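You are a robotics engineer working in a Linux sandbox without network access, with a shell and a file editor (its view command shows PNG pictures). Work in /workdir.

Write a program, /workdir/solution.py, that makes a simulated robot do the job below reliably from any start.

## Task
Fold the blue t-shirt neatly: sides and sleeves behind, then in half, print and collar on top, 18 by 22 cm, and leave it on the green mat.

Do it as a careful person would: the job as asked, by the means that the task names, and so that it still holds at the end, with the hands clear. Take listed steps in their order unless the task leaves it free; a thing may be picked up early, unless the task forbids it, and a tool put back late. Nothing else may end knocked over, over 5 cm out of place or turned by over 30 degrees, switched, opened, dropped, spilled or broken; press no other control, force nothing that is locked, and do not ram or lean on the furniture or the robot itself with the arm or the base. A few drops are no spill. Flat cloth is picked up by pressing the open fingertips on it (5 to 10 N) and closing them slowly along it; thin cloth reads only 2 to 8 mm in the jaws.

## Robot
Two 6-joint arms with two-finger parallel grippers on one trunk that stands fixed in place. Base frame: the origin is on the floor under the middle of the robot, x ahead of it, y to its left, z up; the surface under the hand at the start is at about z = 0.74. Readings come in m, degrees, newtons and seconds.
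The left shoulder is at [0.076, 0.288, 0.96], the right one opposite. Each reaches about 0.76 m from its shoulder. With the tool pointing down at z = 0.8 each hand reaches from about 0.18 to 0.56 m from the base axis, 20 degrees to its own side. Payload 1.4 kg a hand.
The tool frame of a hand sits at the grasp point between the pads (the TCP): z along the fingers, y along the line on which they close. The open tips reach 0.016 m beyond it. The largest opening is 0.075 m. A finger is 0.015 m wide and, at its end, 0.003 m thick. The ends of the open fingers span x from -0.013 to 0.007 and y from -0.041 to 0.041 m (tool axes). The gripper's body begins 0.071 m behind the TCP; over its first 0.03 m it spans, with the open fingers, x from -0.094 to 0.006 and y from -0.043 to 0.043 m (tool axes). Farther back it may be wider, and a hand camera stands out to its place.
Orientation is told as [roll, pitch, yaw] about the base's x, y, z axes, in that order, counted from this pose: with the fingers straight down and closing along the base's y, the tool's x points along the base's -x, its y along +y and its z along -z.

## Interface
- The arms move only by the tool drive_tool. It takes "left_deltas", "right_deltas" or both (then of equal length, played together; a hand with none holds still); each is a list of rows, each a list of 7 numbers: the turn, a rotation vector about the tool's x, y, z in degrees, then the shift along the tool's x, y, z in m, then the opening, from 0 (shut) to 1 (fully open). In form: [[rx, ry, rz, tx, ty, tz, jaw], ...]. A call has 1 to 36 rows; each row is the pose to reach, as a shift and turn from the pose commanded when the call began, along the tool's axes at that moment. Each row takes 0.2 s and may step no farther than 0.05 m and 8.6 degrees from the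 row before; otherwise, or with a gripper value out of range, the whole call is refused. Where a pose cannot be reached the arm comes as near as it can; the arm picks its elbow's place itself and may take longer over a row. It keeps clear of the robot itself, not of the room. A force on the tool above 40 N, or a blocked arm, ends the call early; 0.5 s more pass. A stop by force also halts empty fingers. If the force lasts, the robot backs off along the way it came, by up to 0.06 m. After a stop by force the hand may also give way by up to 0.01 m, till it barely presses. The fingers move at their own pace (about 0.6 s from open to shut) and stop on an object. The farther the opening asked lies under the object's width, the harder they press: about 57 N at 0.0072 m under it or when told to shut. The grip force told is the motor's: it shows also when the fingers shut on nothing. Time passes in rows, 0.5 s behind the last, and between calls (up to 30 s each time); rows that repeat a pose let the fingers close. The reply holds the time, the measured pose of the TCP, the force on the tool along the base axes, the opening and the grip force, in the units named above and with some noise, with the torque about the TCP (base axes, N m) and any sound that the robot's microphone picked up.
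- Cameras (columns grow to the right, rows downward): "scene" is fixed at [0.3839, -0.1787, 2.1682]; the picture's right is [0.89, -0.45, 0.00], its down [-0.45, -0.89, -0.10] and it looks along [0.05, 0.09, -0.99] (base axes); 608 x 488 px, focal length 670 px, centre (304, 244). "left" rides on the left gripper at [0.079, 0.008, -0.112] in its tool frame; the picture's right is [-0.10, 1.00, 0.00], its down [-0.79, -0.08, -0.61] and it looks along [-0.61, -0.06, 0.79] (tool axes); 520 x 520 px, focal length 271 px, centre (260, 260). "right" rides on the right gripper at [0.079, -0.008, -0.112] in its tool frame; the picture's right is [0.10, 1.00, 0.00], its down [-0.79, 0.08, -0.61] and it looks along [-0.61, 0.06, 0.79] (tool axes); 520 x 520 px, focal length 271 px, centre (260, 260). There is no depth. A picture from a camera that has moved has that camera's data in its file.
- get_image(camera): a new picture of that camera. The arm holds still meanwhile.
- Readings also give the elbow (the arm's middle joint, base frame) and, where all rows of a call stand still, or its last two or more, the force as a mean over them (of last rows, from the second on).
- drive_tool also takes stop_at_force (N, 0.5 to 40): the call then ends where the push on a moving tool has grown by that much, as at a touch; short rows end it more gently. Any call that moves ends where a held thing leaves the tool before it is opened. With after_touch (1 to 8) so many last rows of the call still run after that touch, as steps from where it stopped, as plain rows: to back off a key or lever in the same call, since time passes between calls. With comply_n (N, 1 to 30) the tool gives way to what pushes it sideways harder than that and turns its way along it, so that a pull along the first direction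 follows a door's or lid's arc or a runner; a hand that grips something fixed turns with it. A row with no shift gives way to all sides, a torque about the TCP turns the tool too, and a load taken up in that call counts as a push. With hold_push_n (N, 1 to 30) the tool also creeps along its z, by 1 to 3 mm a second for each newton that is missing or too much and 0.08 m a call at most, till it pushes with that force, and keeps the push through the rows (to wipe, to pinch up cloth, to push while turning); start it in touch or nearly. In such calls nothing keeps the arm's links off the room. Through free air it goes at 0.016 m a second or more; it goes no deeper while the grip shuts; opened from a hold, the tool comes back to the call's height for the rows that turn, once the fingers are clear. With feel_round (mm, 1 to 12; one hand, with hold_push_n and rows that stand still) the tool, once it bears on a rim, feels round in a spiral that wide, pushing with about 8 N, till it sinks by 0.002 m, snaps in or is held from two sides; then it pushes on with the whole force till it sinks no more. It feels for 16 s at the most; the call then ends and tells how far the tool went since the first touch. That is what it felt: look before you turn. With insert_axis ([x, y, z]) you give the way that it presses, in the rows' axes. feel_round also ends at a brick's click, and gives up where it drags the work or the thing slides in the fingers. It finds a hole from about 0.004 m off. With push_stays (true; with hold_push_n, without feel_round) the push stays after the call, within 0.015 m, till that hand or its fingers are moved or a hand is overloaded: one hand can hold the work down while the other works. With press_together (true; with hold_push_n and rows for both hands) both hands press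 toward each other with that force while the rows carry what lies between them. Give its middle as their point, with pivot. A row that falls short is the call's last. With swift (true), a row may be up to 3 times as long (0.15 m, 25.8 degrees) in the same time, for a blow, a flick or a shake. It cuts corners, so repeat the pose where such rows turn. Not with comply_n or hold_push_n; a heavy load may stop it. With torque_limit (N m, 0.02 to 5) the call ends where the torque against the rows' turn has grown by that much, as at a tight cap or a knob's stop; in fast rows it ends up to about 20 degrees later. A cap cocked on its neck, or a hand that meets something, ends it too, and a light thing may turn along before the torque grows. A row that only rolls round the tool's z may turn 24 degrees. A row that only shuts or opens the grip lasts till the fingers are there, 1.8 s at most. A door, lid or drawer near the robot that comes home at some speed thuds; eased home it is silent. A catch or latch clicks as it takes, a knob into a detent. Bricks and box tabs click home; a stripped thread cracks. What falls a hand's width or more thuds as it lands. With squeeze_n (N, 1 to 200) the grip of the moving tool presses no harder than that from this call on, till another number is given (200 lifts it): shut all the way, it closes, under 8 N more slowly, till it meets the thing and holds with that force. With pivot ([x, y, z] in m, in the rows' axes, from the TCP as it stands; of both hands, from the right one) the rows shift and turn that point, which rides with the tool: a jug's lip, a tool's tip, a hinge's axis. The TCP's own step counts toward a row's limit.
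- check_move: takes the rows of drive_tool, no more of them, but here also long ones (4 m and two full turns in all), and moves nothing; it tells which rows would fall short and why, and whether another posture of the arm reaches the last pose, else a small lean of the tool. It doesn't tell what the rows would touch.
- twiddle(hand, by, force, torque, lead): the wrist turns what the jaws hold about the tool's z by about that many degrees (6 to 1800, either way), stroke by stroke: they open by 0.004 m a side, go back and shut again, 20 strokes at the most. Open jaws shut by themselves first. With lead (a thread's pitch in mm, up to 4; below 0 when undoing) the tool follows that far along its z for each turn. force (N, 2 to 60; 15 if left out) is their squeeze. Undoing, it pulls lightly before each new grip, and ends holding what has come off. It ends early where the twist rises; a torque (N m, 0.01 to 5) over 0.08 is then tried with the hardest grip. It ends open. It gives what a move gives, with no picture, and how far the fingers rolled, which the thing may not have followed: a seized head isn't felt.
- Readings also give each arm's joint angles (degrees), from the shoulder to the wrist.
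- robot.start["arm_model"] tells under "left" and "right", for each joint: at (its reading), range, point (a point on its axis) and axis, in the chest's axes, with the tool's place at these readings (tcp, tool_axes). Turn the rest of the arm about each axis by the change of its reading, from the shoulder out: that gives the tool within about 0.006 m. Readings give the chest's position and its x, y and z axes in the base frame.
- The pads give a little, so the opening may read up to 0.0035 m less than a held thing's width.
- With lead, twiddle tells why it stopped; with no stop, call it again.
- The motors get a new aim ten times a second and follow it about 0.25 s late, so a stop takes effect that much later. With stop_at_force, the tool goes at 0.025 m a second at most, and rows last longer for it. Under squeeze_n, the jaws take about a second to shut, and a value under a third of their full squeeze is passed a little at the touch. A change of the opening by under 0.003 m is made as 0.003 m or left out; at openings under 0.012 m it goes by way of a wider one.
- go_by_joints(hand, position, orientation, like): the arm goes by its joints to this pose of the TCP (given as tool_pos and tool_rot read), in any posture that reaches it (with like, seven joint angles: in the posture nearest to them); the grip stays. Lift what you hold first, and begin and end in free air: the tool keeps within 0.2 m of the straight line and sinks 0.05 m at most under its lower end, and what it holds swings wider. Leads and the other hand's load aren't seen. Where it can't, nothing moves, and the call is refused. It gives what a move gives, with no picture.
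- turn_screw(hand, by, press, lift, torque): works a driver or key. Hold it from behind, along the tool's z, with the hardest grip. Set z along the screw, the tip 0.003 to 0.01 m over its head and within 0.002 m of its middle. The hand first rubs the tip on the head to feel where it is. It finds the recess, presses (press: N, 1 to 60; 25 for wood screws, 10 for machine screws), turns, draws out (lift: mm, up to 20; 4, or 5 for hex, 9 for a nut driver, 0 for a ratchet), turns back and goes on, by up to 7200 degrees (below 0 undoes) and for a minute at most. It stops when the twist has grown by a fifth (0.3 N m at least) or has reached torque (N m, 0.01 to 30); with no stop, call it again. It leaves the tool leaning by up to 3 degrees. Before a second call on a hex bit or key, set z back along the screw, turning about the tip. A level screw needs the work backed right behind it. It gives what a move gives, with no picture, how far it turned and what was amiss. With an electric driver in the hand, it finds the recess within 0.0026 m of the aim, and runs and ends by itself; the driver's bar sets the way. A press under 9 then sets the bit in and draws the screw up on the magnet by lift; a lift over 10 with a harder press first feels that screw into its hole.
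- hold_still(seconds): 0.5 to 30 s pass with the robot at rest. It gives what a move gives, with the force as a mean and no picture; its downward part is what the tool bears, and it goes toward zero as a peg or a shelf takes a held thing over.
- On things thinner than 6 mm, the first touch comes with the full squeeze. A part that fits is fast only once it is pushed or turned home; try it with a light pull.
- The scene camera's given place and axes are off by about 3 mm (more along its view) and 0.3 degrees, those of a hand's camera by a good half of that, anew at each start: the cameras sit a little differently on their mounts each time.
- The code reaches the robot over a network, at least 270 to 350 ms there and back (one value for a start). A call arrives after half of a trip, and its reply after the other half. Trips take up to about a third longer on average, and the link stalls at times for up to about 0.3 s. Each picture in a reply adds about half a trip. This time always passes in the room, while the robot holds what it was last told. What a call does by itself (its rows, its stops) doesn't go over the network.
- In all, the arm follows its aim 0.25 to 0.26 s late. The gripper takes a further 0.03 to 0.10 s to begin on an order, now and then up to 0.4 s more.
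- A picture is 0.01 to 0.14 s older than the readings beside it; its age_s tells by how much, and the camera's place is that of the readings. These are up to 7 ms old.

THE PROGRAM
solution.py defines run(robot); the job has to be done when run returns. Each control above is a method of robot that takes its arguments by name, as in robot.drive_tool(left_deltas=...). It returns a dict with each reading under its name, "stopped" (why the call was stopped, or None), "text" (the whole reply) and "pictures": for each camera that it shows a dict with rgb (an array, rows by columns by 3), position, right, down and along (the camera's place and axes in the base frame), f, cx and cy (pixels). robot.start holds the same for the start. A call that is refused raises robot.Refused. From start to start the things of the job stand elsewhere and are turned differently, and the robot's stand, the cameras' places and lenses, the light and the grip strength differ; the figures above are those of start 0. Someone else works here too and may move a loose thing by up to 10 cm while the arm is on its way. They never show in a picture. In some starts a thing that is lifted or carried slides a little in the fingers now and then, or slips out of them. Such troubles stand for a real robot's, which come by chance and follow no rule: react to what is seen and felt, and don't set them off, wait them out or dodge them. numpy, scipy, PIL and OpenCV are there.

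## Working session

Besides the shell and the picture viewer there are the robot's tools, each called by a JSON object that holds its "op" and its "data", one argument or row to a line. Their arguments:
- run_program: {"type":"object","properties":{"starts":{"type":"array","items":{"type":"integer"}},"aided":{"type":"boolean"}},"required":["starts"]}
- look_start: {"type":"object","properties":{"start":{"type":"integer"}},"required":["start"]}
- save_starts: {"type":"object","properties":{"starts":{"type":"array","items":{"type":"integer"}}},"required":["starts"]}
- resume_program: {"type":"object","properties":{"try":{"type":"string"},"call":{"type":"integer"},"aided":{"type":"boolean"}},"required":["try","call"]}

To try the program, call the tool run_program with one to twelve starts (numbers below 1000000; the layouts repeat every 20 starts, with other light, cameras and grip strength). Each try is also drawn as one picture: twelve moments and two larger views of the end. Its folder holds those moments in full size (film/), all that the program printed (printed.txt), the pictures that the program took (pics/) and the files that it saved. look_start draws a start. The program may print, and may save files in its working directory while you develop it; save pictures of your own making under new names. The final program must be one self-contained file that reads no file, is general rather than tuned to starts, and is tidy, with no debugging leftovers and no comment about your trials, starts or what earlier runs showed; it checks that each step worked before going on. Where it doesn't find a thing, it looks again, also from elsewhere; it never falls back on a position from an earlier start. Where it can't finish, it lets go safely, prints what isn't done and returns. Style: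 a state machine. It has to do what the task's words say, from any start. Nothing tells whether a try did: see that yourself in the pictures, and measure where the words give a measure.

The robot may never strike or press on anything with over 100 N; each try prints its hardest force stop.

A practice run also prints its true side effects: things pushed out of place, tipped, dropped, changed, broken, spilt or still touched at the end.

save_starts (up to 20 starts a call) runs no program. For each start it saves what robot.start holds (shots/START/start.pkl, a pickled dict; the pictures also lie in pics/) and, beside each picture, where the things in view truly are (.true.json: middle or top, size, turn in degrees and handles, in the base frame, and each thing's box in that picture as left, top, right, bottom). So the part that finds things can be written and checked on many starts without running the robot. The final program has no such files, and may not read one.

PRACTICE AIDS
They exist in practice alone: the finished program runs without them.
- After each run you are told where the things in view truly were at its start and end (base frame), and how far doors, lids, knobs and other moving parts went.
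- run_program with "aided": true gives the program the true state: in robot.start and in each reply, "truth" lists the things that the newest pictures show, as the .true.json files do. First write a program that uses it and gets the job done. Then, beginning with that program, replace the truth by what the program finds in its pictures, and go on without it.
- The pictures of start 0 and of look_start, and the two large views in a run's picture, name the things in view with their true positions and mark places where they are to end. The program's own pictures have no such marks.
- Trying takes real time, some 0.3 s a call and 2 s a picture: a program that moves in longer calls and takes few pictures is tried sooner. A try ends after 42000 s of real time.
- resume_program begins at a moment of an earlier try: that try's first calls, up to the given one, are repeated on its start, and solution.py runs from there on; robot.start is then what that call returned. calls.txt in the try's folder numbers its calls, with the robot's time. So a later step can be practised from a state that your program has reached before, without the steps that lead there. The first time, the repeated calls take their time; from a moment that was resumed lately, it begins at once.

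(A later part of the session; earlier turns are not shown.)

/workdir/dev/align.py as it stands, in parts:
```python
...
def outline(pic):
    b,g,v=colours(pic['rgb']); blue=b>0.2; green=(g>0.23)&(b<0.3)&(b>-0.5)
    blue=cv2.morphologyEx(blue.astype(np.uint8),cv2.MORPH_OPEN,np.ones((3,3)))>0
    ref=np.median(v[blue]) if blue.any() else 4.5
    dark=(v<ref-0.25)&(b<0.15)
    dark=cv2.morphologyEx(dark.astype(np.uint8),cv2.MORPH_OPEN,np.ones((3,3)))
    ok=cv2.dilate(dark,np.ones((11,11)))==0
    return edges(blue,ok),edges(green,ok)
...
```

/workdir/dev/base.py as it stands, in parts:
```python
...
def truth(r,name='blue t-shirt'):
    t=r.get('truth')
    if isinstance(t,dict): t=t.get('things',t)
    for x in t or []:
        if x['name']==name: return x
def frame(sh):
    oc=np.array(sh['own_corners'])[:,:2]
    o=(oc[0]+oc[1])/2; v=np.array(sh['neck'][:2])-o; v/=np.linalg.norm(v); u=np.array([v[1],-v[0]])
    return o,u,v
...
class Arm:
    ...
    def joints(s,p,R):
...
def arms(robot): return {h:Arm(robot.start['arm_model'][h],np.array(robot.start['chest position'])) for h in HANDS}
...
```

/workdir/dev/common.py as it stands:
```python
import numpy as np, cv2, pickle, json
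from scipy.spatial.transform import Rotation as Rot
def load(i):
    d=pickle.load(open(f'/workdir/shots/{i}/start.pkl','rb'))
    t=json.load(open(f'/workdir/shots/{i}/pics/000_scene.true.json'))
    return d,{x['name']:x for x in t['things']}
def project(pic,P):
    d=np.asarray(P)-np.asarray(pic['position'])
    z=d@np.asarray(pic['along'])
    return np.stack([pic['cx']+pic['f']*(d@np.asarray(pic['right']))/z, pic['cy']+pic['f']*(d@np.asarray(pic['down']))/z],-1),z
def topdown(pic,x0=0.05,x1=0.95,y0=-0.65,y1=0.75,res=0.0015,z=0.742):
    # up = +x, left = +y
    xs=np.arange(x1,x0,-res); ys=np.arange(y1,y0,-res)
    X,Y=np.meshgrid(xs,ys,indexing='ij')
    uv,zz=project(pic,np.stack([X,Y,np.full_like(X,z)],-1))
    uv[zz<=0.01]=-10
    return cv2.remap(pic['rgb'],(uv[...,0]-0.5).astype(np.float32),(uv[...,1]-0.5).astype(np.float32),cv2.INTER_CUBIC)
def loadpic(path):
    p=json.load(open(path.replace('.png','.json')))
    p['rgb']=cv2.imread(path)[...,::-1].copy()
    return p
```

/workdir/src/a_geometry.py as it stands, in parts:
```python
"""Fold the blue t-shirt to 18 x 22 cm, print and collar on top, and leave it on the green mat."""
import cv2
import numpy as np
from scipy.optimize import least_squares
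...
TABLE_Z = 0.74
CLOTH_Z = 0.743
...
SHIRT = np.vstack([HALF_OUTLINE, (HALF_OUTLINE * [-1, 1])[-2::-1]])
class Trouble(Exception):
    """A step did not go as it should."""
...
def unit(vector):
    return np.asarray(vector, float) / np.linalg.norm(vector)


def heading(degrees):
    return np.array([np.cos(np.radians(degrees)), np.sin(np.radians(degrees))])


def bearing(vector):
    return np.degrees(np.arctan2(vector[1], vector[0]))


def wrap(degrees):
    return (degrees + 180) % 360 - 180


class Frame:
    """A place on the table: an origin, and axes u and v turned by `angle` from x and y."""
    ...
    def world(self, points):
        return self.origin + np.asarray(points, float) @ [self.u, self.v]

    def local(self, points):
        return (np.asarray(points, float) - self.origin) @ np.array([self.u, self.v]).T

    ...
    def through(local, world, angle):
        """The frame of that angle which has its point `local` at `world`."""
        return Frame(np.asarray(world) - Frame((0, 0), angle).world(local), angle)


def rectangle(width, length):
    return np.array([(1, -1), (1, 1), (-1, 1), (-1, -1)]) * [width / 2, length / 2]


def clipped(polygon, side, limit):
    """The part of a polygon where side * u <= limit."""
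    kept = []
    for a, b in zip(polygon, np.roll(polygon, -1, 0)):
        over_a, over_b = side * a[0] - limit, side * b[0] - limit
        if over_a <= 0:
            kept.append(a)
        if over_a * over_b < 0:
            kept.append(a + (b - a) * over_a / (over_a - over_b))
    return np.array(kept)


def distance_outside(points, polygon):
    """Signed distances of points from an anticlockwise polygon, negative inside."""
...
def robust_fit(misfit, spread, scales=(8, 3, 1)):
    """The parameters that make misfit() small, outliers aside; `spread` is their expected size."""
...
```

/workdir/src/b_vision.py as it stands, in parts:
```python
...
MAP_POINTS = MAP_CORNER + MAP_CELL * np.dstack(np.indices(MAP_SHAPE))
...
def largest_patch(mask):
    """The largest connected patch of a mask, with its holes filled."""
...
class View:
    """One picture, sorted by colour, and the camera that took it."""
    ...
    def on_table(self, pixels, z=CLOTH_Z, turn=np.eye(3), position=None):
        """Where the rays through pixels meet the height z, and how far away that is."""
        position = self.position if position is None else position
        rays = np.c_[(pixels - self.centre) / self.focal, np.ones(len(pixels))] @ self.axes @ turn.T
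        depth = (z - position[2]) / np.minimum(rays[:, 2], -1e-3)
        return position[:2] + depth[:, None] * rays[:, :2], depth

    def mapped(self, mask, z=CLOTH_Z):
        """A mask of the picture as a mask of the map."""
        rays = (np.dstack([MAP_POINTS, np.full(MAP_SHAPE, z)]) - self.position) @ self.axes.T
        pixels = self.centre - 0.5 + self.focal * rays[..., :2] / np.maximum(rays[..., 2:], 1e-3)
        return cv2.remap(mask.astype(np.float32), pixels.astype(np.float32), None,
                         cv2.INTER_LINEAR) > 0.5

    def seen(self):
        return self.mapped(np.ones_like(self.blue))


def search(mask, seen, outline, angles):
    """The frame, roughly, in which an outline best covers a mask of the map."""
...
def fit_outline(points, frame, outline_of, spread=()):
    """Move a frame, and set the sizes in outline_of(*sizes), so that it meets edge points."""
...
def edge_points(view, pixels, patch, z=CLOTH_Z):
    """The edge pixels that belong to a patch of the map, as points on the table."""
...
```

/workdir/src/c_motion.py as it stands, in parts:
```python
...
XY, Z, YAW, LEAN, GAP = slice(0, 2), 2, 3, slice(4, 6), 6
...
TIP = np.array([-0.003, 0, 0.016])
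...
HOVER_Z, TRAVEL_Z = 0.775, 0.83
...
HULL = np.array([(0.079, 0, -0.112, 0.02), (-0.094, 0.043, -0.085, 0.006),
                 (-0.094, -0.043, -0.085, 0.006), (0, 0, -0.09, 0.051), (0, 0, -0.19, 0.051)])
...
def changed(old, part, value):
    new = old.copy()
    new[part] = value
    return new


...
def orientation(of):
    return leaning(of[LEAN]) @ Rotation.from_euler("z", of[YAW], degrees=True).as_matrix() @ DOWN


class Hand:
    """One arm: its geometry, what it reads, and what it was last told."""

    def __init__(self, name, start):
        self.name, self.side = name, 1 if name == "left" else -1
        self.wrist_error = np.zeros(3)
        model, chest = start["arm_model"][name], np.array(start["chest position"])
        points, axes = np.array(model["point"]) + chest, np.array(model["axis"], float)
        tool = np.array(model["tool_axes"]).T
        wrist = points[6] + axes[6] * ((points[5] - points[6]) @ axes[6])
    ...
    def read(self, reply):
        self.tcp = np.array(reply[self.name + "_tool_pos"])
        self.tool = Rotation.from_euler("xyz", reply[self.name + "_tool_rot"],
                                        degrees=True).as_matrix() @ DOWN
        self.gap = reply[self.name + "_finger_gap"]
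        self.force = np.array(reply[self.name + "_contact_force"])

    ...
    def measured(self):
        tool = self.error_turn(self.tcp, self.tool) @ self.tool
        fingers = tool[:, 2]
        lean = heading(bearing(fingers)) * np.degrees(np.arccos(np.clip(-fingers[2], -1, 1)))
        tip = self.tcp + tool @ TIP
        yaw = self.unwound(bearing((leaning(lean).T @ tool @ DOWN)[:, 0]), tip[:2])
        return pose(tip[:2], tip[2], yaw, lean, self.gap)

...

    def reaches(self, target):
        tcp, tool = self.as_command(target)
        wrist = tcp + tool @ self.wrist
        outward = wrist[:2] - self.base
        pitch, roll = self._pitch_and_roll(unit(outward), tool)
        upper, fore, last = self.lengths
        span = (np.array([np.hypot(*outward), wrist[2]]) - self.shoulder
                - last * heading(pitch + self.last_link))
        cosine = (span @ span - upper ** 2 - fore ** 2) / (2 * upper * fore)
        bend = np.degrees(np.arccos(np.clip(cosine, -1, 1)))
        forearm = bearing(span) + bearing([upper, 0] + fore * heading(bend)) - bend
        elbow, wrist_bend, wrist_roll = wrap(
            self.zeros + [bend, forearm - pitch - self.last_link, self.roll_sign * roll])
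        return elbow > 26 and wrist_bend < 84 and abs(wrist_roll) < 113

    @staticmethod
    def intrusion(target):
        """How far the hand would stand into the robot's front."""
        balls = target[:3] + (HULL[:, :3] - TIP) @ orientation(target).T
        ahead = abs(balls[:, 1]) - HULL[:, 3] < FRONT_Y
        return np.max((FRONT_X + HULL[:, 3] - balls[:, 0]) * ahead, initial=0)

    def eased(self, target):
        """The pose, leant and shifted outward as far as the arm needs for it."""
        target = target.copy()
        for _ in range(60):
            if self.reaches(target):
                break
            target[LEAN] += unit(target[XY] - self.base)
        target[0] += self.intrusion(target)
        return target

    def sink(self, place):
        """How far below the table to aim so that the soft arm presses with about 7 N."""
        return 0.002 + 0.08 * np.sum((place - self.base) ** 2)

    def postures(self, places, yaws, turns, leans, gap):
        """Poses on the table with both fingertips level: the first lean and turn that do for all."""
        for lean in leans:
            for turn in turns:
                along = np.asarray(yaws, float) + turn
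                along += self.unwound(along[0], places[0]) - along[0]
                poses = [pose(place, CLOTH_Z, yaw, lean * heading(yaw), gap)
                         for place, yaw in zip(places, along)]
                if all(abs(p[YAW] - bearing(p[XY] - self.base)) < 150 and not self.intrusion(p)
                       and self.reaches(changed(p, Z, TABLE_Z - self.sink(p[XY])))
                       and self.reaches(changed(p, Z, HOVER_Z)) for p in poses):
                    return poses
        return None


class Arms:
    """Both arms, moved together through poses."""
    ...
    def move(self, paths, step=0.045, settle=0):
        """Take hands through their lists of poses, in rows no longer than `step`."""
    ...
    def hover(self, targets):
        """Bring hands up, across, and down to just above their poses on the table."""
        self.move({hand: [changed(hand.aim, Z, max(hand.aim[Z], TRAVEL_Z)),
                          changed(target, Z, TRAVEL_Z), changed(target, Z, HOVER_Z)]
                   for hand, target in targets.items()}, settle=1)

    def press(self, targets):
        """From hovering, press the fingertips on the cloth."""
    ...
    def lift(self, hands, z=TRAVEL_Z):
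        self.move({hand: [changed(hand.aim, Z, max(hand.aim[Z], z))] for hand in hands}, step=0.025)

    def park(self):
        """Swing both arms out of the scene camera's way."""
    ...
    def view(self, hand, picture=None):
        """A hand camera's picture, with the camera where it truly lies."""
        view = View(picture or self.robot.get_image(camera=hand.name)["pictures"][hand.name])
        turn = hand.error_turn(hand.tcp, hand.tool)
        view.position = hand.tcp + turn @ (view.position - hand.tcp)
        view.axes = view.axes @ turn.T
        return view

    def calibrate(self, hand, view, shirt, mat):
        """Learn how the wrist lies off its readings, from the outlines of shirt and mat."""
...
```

```bash
cd /workdir && python3 - <<'EOF'
s=open('src/c_motion.py').read()
s=s.replace('''        """Poses on the table with both fingertips level: the first lean and turn that do for all."""
''','''        """The ways to stand at all the places with both fingertips level, by lean and turn."""
''').replace('''                    return poses
        return None
''','''                    yield poses
''').replace('''        balls = target[:3] + (HULL[:, :3] - TIP) @ orientation(target).T
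        ahead''','''        balls = hull(target)
        ahead''').replace('''class Hand:
''','''def hull(of):
    return of[:3] + (HULL[:, :3] - TIP) @ orientation(of).T


def clearance(one, other):
    apart = np.linalg.norm(hull(one)[:, None] - hull(other), axis=-1)
    return (apart - HULL[:, 3] - HULL[:, 3:]).min()


def choose(options, room=0.04):
    """Of each hand's possible lists of poses, the first that keep the hands apart."""
    for lists in itertools.product(*options.values()):
        if len(lists) == 1 or min(map(clearance, *lists)) > room:
            return dict(zip(options, lists))
    return None


class Hand:
''')
open('src/c_motion.py','w').write(s)
s=open('src/a_geometry.py').read()
s=s.replace('import cv2\n','import itertools\n\nimport cv2\n')
s=s.replace('''def clipped(polygon, side, limit):
    """The part of a polygon where side * u <= limit."""
    kept = []
    for a, b in zip(polygon, np.roll(polygon, -1, 0)):
        over_a, over_b = side * a[0] - limit, side * b[0] - limit
''','''def folded_in(outline, side, at_hem, at_shoulder):
    """An outline with one side folded in, along a line so far from the middle at its two ends."""
    kept = []
    for a, b in zip(outline, np.roll(outline, -1, 0)):
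        over_a, over_b = (side * u - at_hem - (at_shoulder - at_hem) * v / 0.42 for u, v in (a, b))
''')
open('src/a_geometry.py','w').write(s)
EOF
cat > dev/devlog.py <<'EOF'

# ---- development hooks
import time as _time
_log=open('log.txt','w')
def LOG(*a):
    _log.write(' '.join(np.array2string(np.asarray(x,float),precision=3,suppress_small=True,separator=',',max_line_width=999).replace(' ','') if isinstance(x,(np.ndarray,tuple)) else (f'{x:.4g}' if isinstance(x,float) else str(x)) for x in a)+'\n'); _log.flush()
class Spy:
    def __init__(s,robot): s.robot=robot; s.start=robot.start; s.n=0; s.truth=None; s.Refused=robot.Refused; s.t=0
    def __getattr__(s,name):
        def f(**kw):
            r=getattr(s.robot,name)(**kw); s.n+=1
            if name=='drive_tool':
                s.t=r['time_s']
                LOG(f"   #{s.n} t={r['time_s']} rows={len(kw.get('left_deltas') or kw.get('right_deltas'))}",*[f"{h[0]}:{r[h+'_tool_pos']}{r[h+'_tool_rot']} F{r[h+'_contact_force']} g{r[h+'_finger_gap']}".replace(', ',',') for h in ('left','right') if h+'_deltas' in kw],r['stopped'] or '',*[l for l in r['text'].split('\n') if 'reach' in l or 'sound' in l or 'heard' in l])
            elif name=='get_image':
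                t=r.get('truth'); t=t.get('things',t) if isinstance(t,dict) else t
                for x in t or []:
                    if 'neck' in x: s.truth=x
                x=s.truth
                LOG(f"   #{s.n} pic {kw['camera']}",*([str([x['own_corners'],x['neck'],x['top_z'],x['lies_open']]).replace(' ','')] if x and kw['camera']=='scene' else []))
            return r
        return f
EOF
cat > dev/x6.py <<'EOF'

LEANS=[0,6,-6,12,-12,18,-18,24,-24,30,-30,36,-36]
class Job:
    def __init__(s,robot,P):
        s.robot=robot; s.P=P; s.arms=A=Arms(robot); s.L,s.R=A.hands
        v=View(robot.start['pictures']['scene']); m=v.mapped(v.blue)
        s.outline=SHIRT
        f=search(m,v.seen(),SHIRT,range(-180,180,5)); s.shirt,_=fit_outline(edge_points(v,v.blue_edge,m),f,lambda:SHIRT)
        g=largest_patch(v.mapped(v.green)); c,sz,a=cv2.minAreaRect(MAP_POINTS[g].astype(np.float32))
        s.mat,ms=fit_outline(edge_points(v,v.green_edge,g),Frame(c,a),lambda a,b:rectangle(sz[0]+a,sz[1]+b),(0.01,0.01))
        s.mat_outline=s.mat.world(rectangle(*(sz+ms)))
        for h in A.hands: LOG('cal',A.calibrate(h,A.view(h,robot.start['pictures'][h.name]),s.shirt.world(SHIRT),s.mat_outline),np.degrees(h.wrist_error))
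    def look(s,outline_of=None,spread=(),park=True):
        if park: s.arms.park()
        v=View(s.robot.get_image(camera='scene')['pictures']['scene']); m=v.mapped(v.blue,0.747)
        fixed=s.outline; outline_of=outline_of or (lambda:fixed)
        f=search(m,v.seen(),outline_of(*[0]*len(spread)),s.shirt.angle+np.arange(-20,21,5))
        pts=edge_points(v,v.blue_edge,m,0.746)
        s.shirt,x=fit_outline(pts,f,outline_of,spread); s.outline=outline_of(*x)
        d=distance_outside(s.shirt.local(pts),s.outline)
        LOG('LOOK',s.shirt.origin,s.shirt.angle,'sizes',x,'in',float(np.mean(abs(d)<0.005)),'out',float(d.max()),'inw',float(d.min()))
        return x
    def shift_seen(s,hand,frame,spot,z=CLOTH_Z):
        v=s.arms.view(hand); pts=frame.local(v.on_table(v.blue_edge,z)[0]); pts=pts[np.linalg.norm(pts-spot,axis=1)<0.09]
        if len(pts)<15: LOG('  few points',len(pts)); return frame
        x=robust_fit(lambda x:distance_outside(pts-x,s.outline)/0.0015,np.array([0.015,0.015]))
        LOG('  seen',hand.name,x,len(pts),float(np.mean(abs(distance_outside(pts-x,s.outline))<0.003)))
        return Frame(frame.world(x),frame.angle)
    def plan_pinch(s,spots,frames,leans=None,room=0.04):
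        opt={}
        for h,(e,n,depth) in spots.items():
            f=frames[h]; out=heading(f.angle+n); G=depth+0.013
            ps=[]
            for p in h.postures([f.world(e)+out*(G/2-depth)],[f.angle+n],(90,-90),leans[h] if leans else LEANS,G):
                p[0][LEAN]-=out*s.P['bias']; ps.append(p)
            opt[h]=ps
        c=choose(opt,room)
        return c and {h:p[0] for h,p in c.items()}
    def pinch(s,spots,leans=None,room=0.04,z=CLOTH_Z):
        A=s.arms; frames={h:s.shirt for h in spots}
        T=s.plan_pinch(spots,frames,leans,room)
        if not T: raise Trouble('no posture')
        LOG('PINCH',*T.values()); A.hover(T)
        for h in spots:
            frames[h]=s.shift_seen(h,s.shirt,spots[h][0],z); T[h][XY]+=frames[h].origin-s.shirt.origin; T[h][Z]=TABLE_Z+0.001
        F0={h:h.force for h in spots}
        A.press(T); depths={}
        for h,(e,n,depth) in spots.items():
            f=s.shift_seen(h,frames[h],e,z); out=heading(f.angle+n); m=h.measured
            depths[h]=(f.world(e)-m[XY])@out+h.gap/2
            LOG('  pressed',h.name,'z',float(m[Z]),'dF',h.force-F0[h],'depth',float(depths[h]),'along',float((m[XY]-f.world(e))@heading(f.angle+n+90)),'lean',m[LEAN],'want',T[h][LEAN])
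        A.move({h:[changed(h.aim,GAP,h.aim[GAP]*(1-t))-np.r_[0,0,0.0015*t,0,0,0,0] for t in np.arange(1,7)/6] for h in spots},settle=1)
        for h in spots: LOG('  closed',h.name,float(h.gap),h.measured); A.view(h)
        print('gaps',[h.gap for h in spots],np.round(list(depths.values()),3))
        s.held={h:changed(changed(T[h],XY,h.measured[XY]),GAP,0) for h in spots}
        return depths
    def release(s,hands):
        A=s.arms
        for h in hands: A.view(h)
        A.move({h:[changed(h.aim,GAP,0.03)] for h in hands}); A.lift(hands,max(h.aim[Z] for h in hands)+0.05)
    def side_spots(s,side):
        n=0 if side>0 else 180
        return {s.L:(np.array([side*0.254,0.331]),n,s.P['depth']+0.002),s.R:(np.array([side*0.1655,0.018]),n,s.P['depth'])}
    def fold_side(s,side,w):
        spots=s.side_spots(side); depths=s.pinch(spots); out=side*s.shirt.u; paths={}
        for h,(e,n,_) in spots.items():
            L=abs(e[0])-depths[h]-w[h]; D=2*L-{s.L:0.035,s.R:0.015}[h]; p0=s.held[h]
            paths[h]=[changed(p0,Z,TABLE_Z+0.006)]
            for t in np.arange(1,13)/12:
                p=p0.copy(); p[XY]-=out*D*(1-np.cos(np.pi*t))/2; zend=0.025
                p[Z]=TABLE_Z+0.006+(0.85*L*np.sin(np.pi*t) if t<0.5 else zend+(0.85*L-zend)*np.sin(np.pi*t))
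                p[LEAN]=p0[LEAN]*(1-t)+out*10*t
                paths[h].append(p)
            LOG('  arc',h.name,'L',float(L),'D',float(D))
        s.arms.move(paths,step=0.03,settle=1); s.release(spots)
    def slide(s,contacts,goal,z=0.745,gap=0.05,turns=(0,90,-90,180,45,-45,135,-135)):
        A=s.arms; f=s.shirt; mid=np.mean(list(contacts.values()),0); turn=wrap(goal.angle-f.angle)
        F=[Frame.through(mid,f.world(mid)*(1-t)+goal.world(mid)*t,f.angle+turn*t) for t in np.linspace(0,1,7)]
        plan=choose({h:list(itertools.islice(h.postures([g.world(c) for g in F],[g.angle for g in F],turns,LEANS,gap),8)) for h,c in contacts.items()})
        if not plan: raise Trouble('no slide posture')
        LOG('SLIDE',*[p[k] for p in plan.values() for k in (0,-1)])
        A.hover({h:p[0] for h,p in plan.items()}); F0={h:h.force for h in plan}
        A.press({h:changed(p[0],Z,z) for h,p in plan.items()})
        zs={h:h.aim[Z]+h.sink(h.aim[XY]) for h in plan}
        for h in plan: LOG('  pressed',h.name,float(h.measured[Z]),'dF',h.force-F0[h])
        A.move({h:[changed(q,Z,zs[h]-h.sink(q[XY])) for q in p[1:]] for h,p in plan.items()},step=0.013,settle=1)
        err={h:p[-1][XY]-h.measured[XY] for h,p in plan.items()}; LOG('  lag',*err.values())
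        for h in plan: A.view(h)
        A.move({h:[changed(h.aim,XY,h.aim[XY]+err[h])] for h in plan},step=0.013,settle=1)
        A.move({h:[changed(changed(h.aim,XY,h.measured[XY]),Z,z+0.008),changed(changed(h.aim,XY,h.measured[XY]),Z,TRAVEL_Z)] for h in plan},step=0.025)
        s.shirt=goal
    def sides(s):
        L,R=s.L,s.R; mat_left=s.mat_outline[:,1].max()
        if not s.plan_pinch(s.side_spots(-1),{h:s.shirt for h in (L,R)}):
            s.slide({L:(0.08,0.34),R:(0.05,0.05)},Frame((0.495,max(mat_left+0.04,s.shirt.origin[1]-0.06)),0),z=0.743); s.look(park=False)
        s.fold_side(-1,{L:0.09,R:0.09})
        a,b=s.look(lambda a,b:folded_in(SHIRT,-1,0.09+a,0.09+b),(0.015,0.015)); print('near',round(0.09+a,3),round(0.09+b,3))
        s.slide({L:(-0.05,0.36),R:(-0.05,0.05)},Frame((0.32,max(mat_left+0.04,-0.08)),0)); s.look(park=False)
        s.fold_side(1,{L:0.09-np.clip(b,-0.01,0.01),R:0.09-np.clip(a,-0.01,0.01)})
        s.strip=lambda a,b:folded_in(folded_in(SHIRT,-1,0.09+a,0.09+b),1,0.09+a,0.09+b)
        a,b=s.look(s.strip,(0.015,0.015)); print('strip',round(0.18+2*a,3),round(0.18+2*b,3)); s.half=0.09+b
    def half_fold(s):
        L,R,A,P=s.L,s.R,s.arms,s.P; mat_left=s.mat_outline[:,1].max(); yc=max(0.0,mat_left+0.1)
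        if P['way']=='far': s.slide({L:(0,0.36),R:(0,0.09)},Frame((0.16,yc),-90),z=0.748); sides={L:-1,R:1}
        else: s.slide({L:(0,0.37),R:(0,0.13)},Frame((0.685,yc),90),z=0.748); sides={L:1,R:-1}
        a,b=s.look(s.strip,(0.015,0.015)); w=0.09+b; f=s.shirt
        u=w-0.02; v=np.interp(u,[0.054,0.076,0.152],[0.447,0.431,0.402])
        spots={h:(np.array([k*u,v]),90-k*P['toe'],P['sdepth']) for h,k in sides.items()}
        lean=[28,-28,32,-32,36,-36]
        depths=s.pinch(spots,{h:lean for h in spots},room=0.02,z=0.745)
        vc=v-np.mean(list(depths.values())); H=P['H']
        pull=P['pull'] if P['way']=='far' else 0.0
        mid=np.mean([p[XY] for p in s.held.values()],0)
        def at(back,z,t): return {h:[changed(changed(changed(p,XY,p[XY]-f.v*back),Z,TABLE_Z+z),LEAN,p[LEAN]+f.v*P['roll']*t)] for h,p in s.held.items()}
        def go(pts,step=0.025):
            W=[at(*p) for p in pts]; A.move({h:[w[h][0] for w in W] for h in spots},step=step,settle=1)
        Lh=vc-0.218; D=2*Lh-0.03
        if P['arc']=='place':
            go([(0,0.008,0),(0,0.2,0.5)],0.02); s.robot.get_image(camera='scene'); A.view(L); A.view(R)
            pull=0.14; go([(D-pull-(D-pull)*np.cos(t*np.pi/2)**1.0+0 if False else (D-pull)*np.sin(t*np.pi/2),0.04+0.16*np.cos(t*np.pi/2),0.5+t/2) for t in np.arange(1,9)/8])
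        else:
            if pull: go([(0,0.008,0),(-pull,0.02,0)],0.015)
            else: go([(0,0.008,0)])
            pts=[(-pull+D*(1-np.cos(np.pi*t))/2,(0.02+(H-0.02)*np.sin(np.pi*t)) if t<0.5 else (0.04+(H-0.04)*np.sin(np.pi*t)),t) for t in np.arange(1,17)/16]
            go(pts[:9]); s.robot.get_image(camera='scene'); A.view(L); A.view(R); go(pts[9:])
        s.release(spots); s.package()
    def package(s):
        s.arms.park(); v=View(s.robot.get_image(camera='scene')['pictures']['scene']); m=largest_patch(v.mapped(v.blue,0.752))
        c,sz,a=cv2.minAreaRect(MAP_POINTS[m].astype(np.float32)); k=round(wrap(s.shirt.angle-a)/90); sz=sz[::-1] if k%2 else sz
        s.shirt=Frame(c,a+90*k); s.outline=rectangle(*sz); LOG('PACKAGE',np.array(c),s.shirt.angle,np.array(sz),float(m.sum()*4e-6/np.prod(sz)))
        print('package',np.round(sz,3),round(m.sum()*4e-6/np.prod(sz),2),getattr(s.robot,'truth',None) and s.robot.truth['top_z'])
    def to_mat(s):
        f=s.shirt; R,L,A=s.R,s.L,s.arms; goal=Frame(s.mat.origin,f.angle); lead=f.local(f.origin+[0,-1]); lead=np.round(lead)
        if s.P['carry']=='slide': s.slide({R:lead*0.045},goal,z=0.752,gap=0.07,turns=(0,180))
        elif s.P['carry']=='slidemid': s.slide({R:lead*0.01},goal,z=0.752,gap=0.07,turns=(0,180))
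        else:
            e=lead*abs(s.outline[0]); spots={R:(e,bearing(lead),0.03)}
            s.pinch(spots,z=0.748); p=s.held[R]; q=changed(p,XY,p[XY]+goal.origin-f.origin); z=TABLE_Z+0.022
            A.move({R:[changed(p,Z,TABLE_Z+0.008),changed(changed(p,XY,p[XY]*0.9+q[XY]*0.1),Z,z),changed(q,Z,z),changed(q,Z,z-0.008)]},step=0.015,settle=1); s.release(spots)
        s.package()
VARIANTS={
 0:dict(bias=2,depth=0.022,way='far',toe=20,sdepth=0.03,arc='arc',H=0.15,pull=0.07,roll=25,carry='slide'),
 1:dict(bias=5,depth=0.022,way='far',toe=20,sdepth=0.03,arc='arc',H=0.08,pull=0.07,roll=25,carry='drag'),
 2:dict(bias=2,depth=0.016,way='far',toe=20,sdepth=0.03,arc='place',H=0.15,pull=0,roll=25,carry='slide'),
 3:dict(bias=5,depth=0.016,way='far',toe=10,sdepth=0.022,arc='arc',H=0.15,pull=0.07,roll=25,carry='slidemid'),
 4:dict(bias=4,depth=0.022,way='far',toe=10,sdepth=0.022,arc='arc',H=0.11,pull=0.07,roll=10,carry='drag'),
 6:dict(bias=4,depth=0.028,way='far',toe=20,sdepth=0.038,arc='arc',H=0.11,pull=0.07,roll=25,carry='slide'),
 7:dict(bias=4,depth=0.016,way='near',toe=10,sdepth=0.03,arc='arc',H=0.12,pull=0,roll=0,carry='slide'),
 14:dict(bias=4,depth=0.022,way='far',toe=20,sdepth=0.022,arc='place',H=0.15,pull=0,roll=10,carry='drag'),
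 16:dict(bias=0,depth=0.022,way='near',toe=20,sdepth=0.03,arc='place',H=0.12,pull=0,roll=0,carry='slidemid'),
 17:dict(bias=4,depth=0.019,way='far',toe=20,sdepth=0.03,arc='arc',H=0.18,pull=0.07,roll=25,carry='slide'),
}
def run(robot):
    k=min(KEYS,key=lambda i:np.abs(np.array(KEYS[i])-robot.start['left_tool_pos']).sum())
    j=Job(Spy(robot),VARIANTS[k])
    try:
        j.sides(); j.half_fold(); j.to_mat()
    except Trouble as e:
        print('TROUBLE',e); LOG('TROUBLE',e)
        j.arms.move({h:[changed(h.aim,GAP,0.03)] for h in j.arms.hands}); j.package()
EOF
python3 - <<'EOF'
import sys; sys.path.insert(0,'/workdir/dev')
from common import load
open('/workdir/dev/keys.py','w').write('KEYS='+str({i:load(i)[0]['left_tool_pos'] for i in range(20)})+'\n')
EOF
cat > dev/build.sh <<'EOF'
#!/bin/bash
cd /workdir; cat src/a_geometry.py src/b_vision.py src/c_motion.py dev/devlog.py dev/keys.py "$@" > solution.py
EOF
chmod +x dev/build.sh; dev/build.sh dev/x6.py
cat > dev/fake2.py <<'EOF'
"""kinematic stand-in: pictures are drawn from the job's own belief"""
import sys,pickle,json,numpy as np,os,cv2
sys.path.insert(0,'/workdir/dev')
from common import load,project
from scipy.spatial.transform import Rotation as Rot
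import base
class Fake:
    class Refused(Exception): pass
    def __init__(s,i):
        d,t=load(i); s.start=d; s.r=dict(d); s.t=0; s.D=np.diag([-1.,1,-1]); s.A=base.arms(s); s.bad=0
        s.c={h:(np.array(d[h+'_tool_pos']),Rot.from_euler('xyz',d[h+'_tool_rot'],degrees=True).as_matrix()@s.D) for h in ('left','right')}
    def get_image(s,camera):
        s.t+=0.45; p=dict(s.start['pictures'][camera]); p['rgb']=p['rgb']*0+150
        return dict(pictures={camera:p})
    def drive_tool(s,**kw):
        s.r=dict(s.r)
        for h in ('left','right'):
            rows=kw.get(h+'_deltas')
            if rows is None: continue
            n=len(rows); a=np.vstack([np.zeros(7),rows]); assert len(rows)<=36
            assert np.linalg.norm(np.diff(a[:,3:6],axis=0),axis=1).max()<=0.05
            rr=Rot.from_rotvec(a[:,:3],degrees=True); assert np.degrees((rr[:-1].inv()*rr[1:]).magnitude()).max()<=8.6
            p,R=s.c[h]
            for k in range(1,n+1):
                q=s.A[h].joints(p+R@a[k,3:6],R@rr[k].as_matrix())
                if q is None or q[3]<20 or q[4]>87 or abs(q[6])>117: print('   UNREACH',h,round(s.t),k,n,(p+R@a[k,3:6]).round(3),q if q is None else q.round())
            s.c[h]=(p+R@a[-1,3:6],R@rr[-1].as_matrix()); m=s.c[h][0].copy(); m[2]=max(m[2],0.741+0.016*abs(s.c[h][1][2,2]))
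            s.r[h+'_tool_pos']=m.round(4).tolist(); s.r[h+'_tool_rot']=Rot.from_matrix(s.c[h][1]@s.D).as_euler('xyz',degrees=True).round(1).tolist()
            s.r[h+'_finger_gap']=max(0.002,round(a[-1,6]*0.075,4))
        s.t+=0.2*n+0.85; s.r['time_s']=round(s.t,1)
        return s.r
if __name__=='__main__':
    os.chdir('/tmp'); ns={}; exec(open('/workdir/solution.py').read(),ns)
    J=ns['Job']
    def look(s,outline_of=None,spread=(),park=True):
        if park: s.arms.park()
        return np.zeros(len(spread))
    def package(s):
        s.arms.park(); s.shirt=ns['Frame']((0.36 if s.P['way']=='far' else 0.55,0.03),s.shirt.angle); s.outline=ns['rectangle'](0.18,0.22)
    J.look=look; J.package=package
    for i in sys.argv[1:]:
        print('=====',i); f=Fake(int(i)); ns['run'](f); print('T',round(f.t))
EOF
time python3 dev/fake2.py 0 1 2 3 4 6 7 14 16 17 2>&1 | grep -v "^gaps\|^near\|^strip" | head -70
```

```text
===== 0
T 154
===== 1
T 151
===== 2
T 171
===== 3
   UNREACH right 106 7 20 [ 0.596 -0.076  0.76 ] [ 11.  63.   0.  89. -13.  90. 120.]
   UNREACH right 106 8 20 [ 0.595 -0.076  0.759] [ 11.  65.   0.  94. -30.  90. 123.]
   UNREACH right 106 9 20 [ 0.595 -0.077  0.758] [ 11.  69.   0.  97. -46.  90. 127.]
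   UNREACH right 106 10 20 [ 0.594 -0.077  0.756] [ 11.  74.   0.  97. -61.  90. 130.]
   UNREACH right 106 11 20 [ 0.594 -0.078  0.755] [ 12.  81.   0.  94. -74.  90. 133.]
   UNREACH right 106 12 20 [ 0.593 -0.078  0.753] [ 12.  88.   0.  88. -84.  90. 136.]
   UNREACH right 106 13 20 [ 0.6   -0.078  0.753] [ 13.  95.   0.  80. -89.  90. 138.]
   UNREACH right 106 14 20 [ 0.608 -0.077  0.753] [ 13. 102.   0.  68. -92.  90. 139.]
   UNREACH right 106 15 20 [ 0.616 -0.077  0.752] [ 14. 111.   0.  53. -92.  90. 140.]
   UNREACH right 106 16 20 [ 0.624 -0.076  0.752] None
   UNREACH right 106 17 20 [ 0.632 -0.076  0.751] None
   UNREACH right 106 18 20 [ 0.64  -0.075  0.751] None
   UNREACH right 106 19 20 [ 0.649 -0.074  0.751] None
   UNREACH right 106 20 20 [ 0.649 -0.074  0.751] None
   UNREACH right 111 1 36 [ 0.65  -0.073  0.75 ] None
   UNREACH right 111 2 36 [ 0.652 -0.072  0.75 ] None
   UNREACH right 111 3 36 [ 0.653 -0.071  0.749] None
   UNREACH right 111 4 36 [ 0.654 -0.071  0.749] None
   UNREACH right 111 5 36 [ 0.656 -0.07   0.748] None
   UNREACH right 111 6 36 [ 0.657 -0.069  0.748] None
   UNREACH right 111 7 36 [ 0.659 -0.068  0.747] None
   UNREACH right 111 8 36 [ 0.657 -0.069  0.75 ] None
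   UNREACH right 111 9 36 [ 0.654 -0.07   0.754] None
   UNREACH right 111 10 36 [ 0.652 -0.071  0.758] None
   UNREACH right 111 11 36 [ 0.65  -0.072  0.762] None
   UNREACH right 111 12 36 [ 0.649 -0.073  0.766] None
   UNREACH right 111 13 36 [ 0.647 -0.073  0.771] None
   UNREACH right 111 14 36 [ 0.645 -0.074  0.776] None
   UNREACH right 111 15 36 [ 0.643 -0.075  0.781] None
   UNREACH right 111 16 36 [ 0.641 -0.076  0.786] None
   UNREACH right 111 17 36 [ 0.639 -0.076  0.791] [ 14. 114.   0.  39. -88.  90. 140.]
   UNREACH right 111 18 36 [ 0.637 -0.077  0.797] [ 13. 102.   0.  59. -89.  90. 139.]
   UNREACH right 111 19 36 [ 0.636 -0.077  0.802] [ 13.  93.   0.  72. -86.  90. 138.]
   UNREACH right 111 20 36 [ 0.635 -0.077  0.807] [ 12.  85.   0.  82. -81.  90. 136.]
   UNREACH right 111 21 36 [ 0.636 -0.077  0.81 ] [ 11.  78.   0.  87. -70.  90. 134.]
   UNREACH right 111 22 36 [ 0.637 -0.077  0.812] [ 11.  71.   0.  90. -58.  90. 131.]
   UNREACH right 111 23 36 [ 0.638 -0.077  0.814] [ 11.  66.   0.  90. -43.  90. 128.]
   UNREACH right 111 24 36 [ 0.639 -0.076  0.816] [ 10.  62.   0.  87. -27.  90. 125.]
   UNREACH right 111 25 36 [ 0.641 -0.076  0.818] [ 10.  61.   0.  81.  -9.  90. 121.]
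   UNREACH right 111 26 36 [ 0.642 -0.076  0.82 ] [ 10.  62.   0.  71.   9.  90. 118.]
   UNREACH right 111 36 36 [ 0.575 -0.075  0.881] [ 12.  43.   0.  88.  16.  90. 117.]
   UNREACH right 119 1 21 [ 0.573 -0.076  0.879] [ 12.  41.   0.  99.  -1.  90. 120.]
   UNREACH right 119 2 21 [ 0.571 -0.076  0.878] [ 12.  41.   0. 107. -19.  90. 123.]
   UNREACH right 119 3 21 [ 0.569 -0.076  0.876] [ 12.  44.   0. 113. -37.  90. 127.]
   UNREACH right 119 4 21 [ 0.567 -0.077  0.875] [ 12.  48.   0. 116. -54.  90. 130.]
   UNREACH right 119 5 21 [ 0.566 -0.077  0.874] [ 13.  54.   0. 116. -70.  90. 133.]
   UNREACH right 119 6 21 [ 0.564 -0.078  0.872] [ 13.  61.   0. 114. -84.  90. 135.]
   UNREACH right 119 7 21 [ 0.56  -0.078  0.872] [ 14.  67.   0. 111. -95.  90. 137.]
   UNREACH right 119 8 21 [ 0.556 -0.077  0.871] [  15.   74.    0.  107. -103.   90.  139.]
   UNREACH right 119 9 21 [ 0.553 -0.077  0.87 ] [  16.   79.    0.  101. -110.   90.  141.]
   UNREACH right 119 10 21 [ 0.55  -0.077  0.87 ] [  16.   85.    0.   94. -116.   90.  142.]
   UNREACH right 119 11 21 [ 0.547 -0.076  0.869] [  17.   91.    0.   85. -120.   90.  142.]
   UNREACH right 119 12 21 [ 0.544 -0.075  0.869] [  18.   97.    0.   75. -122.   90.  143.]
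   UNREACH right 119 13 21 [ 0.541 -0.075  0.869] [  19.  103.    0.   63. -123.   90.  143.]
   UNREACH right 119 14 21 [ 0.539 -0.074  0.869] [  20.  111.    0.   46. -121.   90.  142.]
   UNREACH right 119 15 21 [ 0.522 -0.074  0.872] [  20.  109.    0.   54. -126.   90.  143.]
   UNREACH right 119 16 21 [ 0.505 -0.074  0.876] [  21.  106.    0.   60. -131.   90.  143.]
   UNREACH right 119 17 21 [ 0.488 -0.074  0.877] [  22.  105.    0.   65. -135.   90.  144.]
   UNREACH right 119 18 21 [ 0.471 -0.074  0.878] [  23.  104.    0.   69. -139.   90.  144.]
   UNREACH right 119 19 21 [ 0.453 -0.074  0.877] [  24.  104.    0.   72. -143.   90.  145.]
   UNREACH right 119 20 21 [ 0.436 -0.074  0.876] [  25.  103.    0.   75. -147.   90.  145.]
   UNREACH right 119 21 21 [ 0.436 -0.074  0.876] [  25.  103.    0.   75. -147.   90.  145.]
   UNREACH right 125 1 25 [ 0.437 -0.073  0.875] [  26.  109.    0.   60. -145.   90.  145.]
real	0m12.818s
user	0m12.808s
sys	0m0.218s
```

```bash
cd /workdir && python3 - <<'EOF'
s=open('src/c_motion.py').read()
s=s.replace('''    def reaches(self, target):
        tcp, tool''','''    def joints(self, target):
        """The angles of elbow, wrist bend and wrist roll for a pose; too far off, the elbow is straight."""
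        tcp, tool''').replace('''        elbow, wrist_bend, wrist_roll = wrap(
            self.zeros + [bend, forearm - pitch - self.last_link, self.roll_sign * roll])
        return elbow > 26 and wrist_bend < 84 and abs(wrist_roll) < 113
''','''        return wrap(self.zeros + [bend, forearm - pitch - self.last_link, self.roll_sign * roll])

    def reaches(self, target, margin=0):
        elbow, bend, roll = self.joints(target)
        return elbow > 24 + margin and abs(bend) < 85 - margin and abs(roll) < 115 - margin
''').replace('''        """The pose, leant and shifted outward as far as the arm needs for it."""
        target = target.copy()
        for _ in range(60):
            if self.reaches(target):
                break
            target[LEAN] += unit(target[XY] - self.base)
        target[0] += self.intrusion(target)
        return target
''','''        """The pose, leant, turned and shifted outward as far as the arm needs for it."""
        target = target.copy()
        for _ in range(60):
            if self.reaches(target):
                target[0] += self.intrusion(target)
                return target
            outward = target[XY] - self.base
            if abs(self.joints(target)[2]) >= 115:
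                target[YAW] -= np.sign(target[YAW] - bearing(outward))
            else:
                target[LEAN] += unit(outward)
        raise Trouble("a place is out of reach")
''').replace('''                       and self.reaches(changed(p, Z, TABLE_Z - self.sink(p[XY])))
                       and self.reaches(changed(p, Z, HOVER_Z)) for p in poses):''','''                       and self.reaches(changed(p, Z, TABLE_Z - self.sink(p[XY])), 5)
                       and self.reaches(changed(p, Z, HOVER_Z), 5) for p in poses):''')
open('src/c_motion.py','w').write(s)
s=open('dev/x6.py').read()
s=s.replace("p[0][LEAN]-=out*s.P['bias']; ps.append(p)","if leans and p[0][LEAN]@f.u*e[0]>0: continue\n                p[0][LEAN]-=out*s.P['bias']; ps.append(p)")
s=s.replace("lean=[28,-28,32,-32,36,-36]","lean=[28,-28,32,-32,36,-36,40,-40,44,-44]")
s=s.replace("Frame((0.16,yc),-90)","Frame((0.16 if P['toe']>15 else 0.145,yc),-90)")
open('dev/x6.py','w').write(s)
EOF
dev/build.sh dev/x6.py; for i in 0 1 2 3 4 6 7 14 16 17; do python3 dev/fake2.py $i 2>&1 | grep -v "^gaps\|^near\|^strip" | head -5 | tr '\n' ' '; grep -h "PINCH" /tmp/log.txt | sed -n 3p; done; grep "PINCH\|SLIDE" /tmp/log.txt
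```

```text
===== 0 T 154 PINCH [0.587,0.067,0.743,-70.,7.697,-26.995,0.043] [0.587,-0.067,0.743,70.,7.697,26.995,0.043]
===== 1 T 152 PINCH [0.587,0.067,0.743,-70.,4.878,-28.021,0.043] [0.587,-0.067,0.743,70.,4.878,28.021,0.043]
===== 2 T 171 PINCH [0.587,0.1,0.743,-70.,7.697,-26.995,0.043] [0.587,-0.034,0.743,70.,10.433,34.513,0.043]
===== 3 T 152 PINCH [0.576,0.069,0.743,-80.,-0.062,-28.443,0.035] [0.576,-0.069,0.743,80.,-0.062,28.443,0.035]
===== 4 T 151 PINCH [0.576,0.069,0.743,-80.,0.923,-28.269,0.035] [0.576,-0.069,0.743,80.,1.618,32.208,0.035]
===== 6 T 150 PINCH [0.584,0.103,0.743,-70.,5.818,-27.679,0.051] [0.584,-0.029,0.743,70.,7.186,31.438,0.051]
===== 7 T 148 PINCH [0.258,0.069,0.743,-100.,-0.923,-28.269,0.043] [0.258,-0.069,0.743,100.,-0.923,28.269,0.043]
===== 14 T 168 PINCH [0.591,0.108,0.743,-70.,5.818,-27.679,0.035] [0.591,-0.029,0.743,70.,7.186,31.438,0.035]
===== 16 TROUBLE no slide posture T 142 PINCH [0.258,0.067,0.743,-110.,-9.577,-26.311,0.043] [0.258,-0.067,0.743,110.,-9.577,26.311,0.043]
===== 17 T 157 PINCH [0.587,0.107,0.743,-70.,5.818,-27.679,0.043] [0.587,-0.027,0.743,70.,8.554,35.197,0.043]
PINCH [0.182,0.485,0.743,82.122,-0.149,-30.265,0.034] [0.226,0.163,0.743,82.122,4.785,5.395,0.032]
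SLIDE [0.384,0.486,0.743,-7.878,0.,-0.,0.05] [0.27,0.34,0.743,0.,0.,0.,0.05] [0.341,0.179,0.743,82.122,3.289,23.774,0.05] [0.27,0.03,0.743,90.,0.,24.,0.05]
PINCH [0.57,0.311,0.743,90.,-4.,0.,0.034] [0.483,-0.002,0.743,90.,-4.,12.,0.032]
SLIDE [0.32,0.34,0.743,-45.,0.,-0.,0.05] [0.52,0.04,0.743,-135.,-0.,-0.,0.05] [0.32,0.07,0.743,135.,-0.,0.,0.05] [0.25,0.04,0.743,45.,0.,0.,0.05]
PINCH [0.587,0.107,0.743,-70.,5.818,-27.679,0.043] [0.587,-0.027,0.743,70.,8.554,35.197,0.043]
SLIDE [0.36,-0.015,0.743,90.,0.,0.,0.07] [0.502,-0.245,0.743,90.,0.,0.,0.07]
```

```bash
cd /workdir && python3 - <<'EOF'
s=open('src/c_motion.py').read()
s=s.replace("if all(abs(p[YAW] - bearing(p[XY] - self.base)) < 150 and not self.intrusion(p)","if all(abs(p[YAW] - bearing(p[XY] - self.base)) < 150\n                       and p[0] > 0.215 and not self.intrusion(p)")
open('src/c_motion.py','w').write(s)
s=open('dev/x6.py').read()
s=s.replace("16:dict(bias=0,depth=0.022,way='near',toe=20,sdepth=0.03,arc='place',H=0.12,pull=0,roll=0,carry='slidemid')","16:dict(bias=0,depth=0.022,way='near',toe=20,sdepth=0.03,arc='place',H=0.12,pull=0,roll=0,carry='slide')")
open('dev/x6.py','w').write(s)
EOF
dev/build.sh dev/x6.py; for i in 2 14 16 17; do python3 dev/fake2.py $i 2>&1 | grep -v "^gaps\|^near\|^strip" | head -5 | tr '\n' ' '; done
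```

```text
===== 2 T 171 ===== 14 T 168 ===== 16 TROUBLE no slide posture T 142 ===== 17 TROUBLE no slide posture T 4 
```

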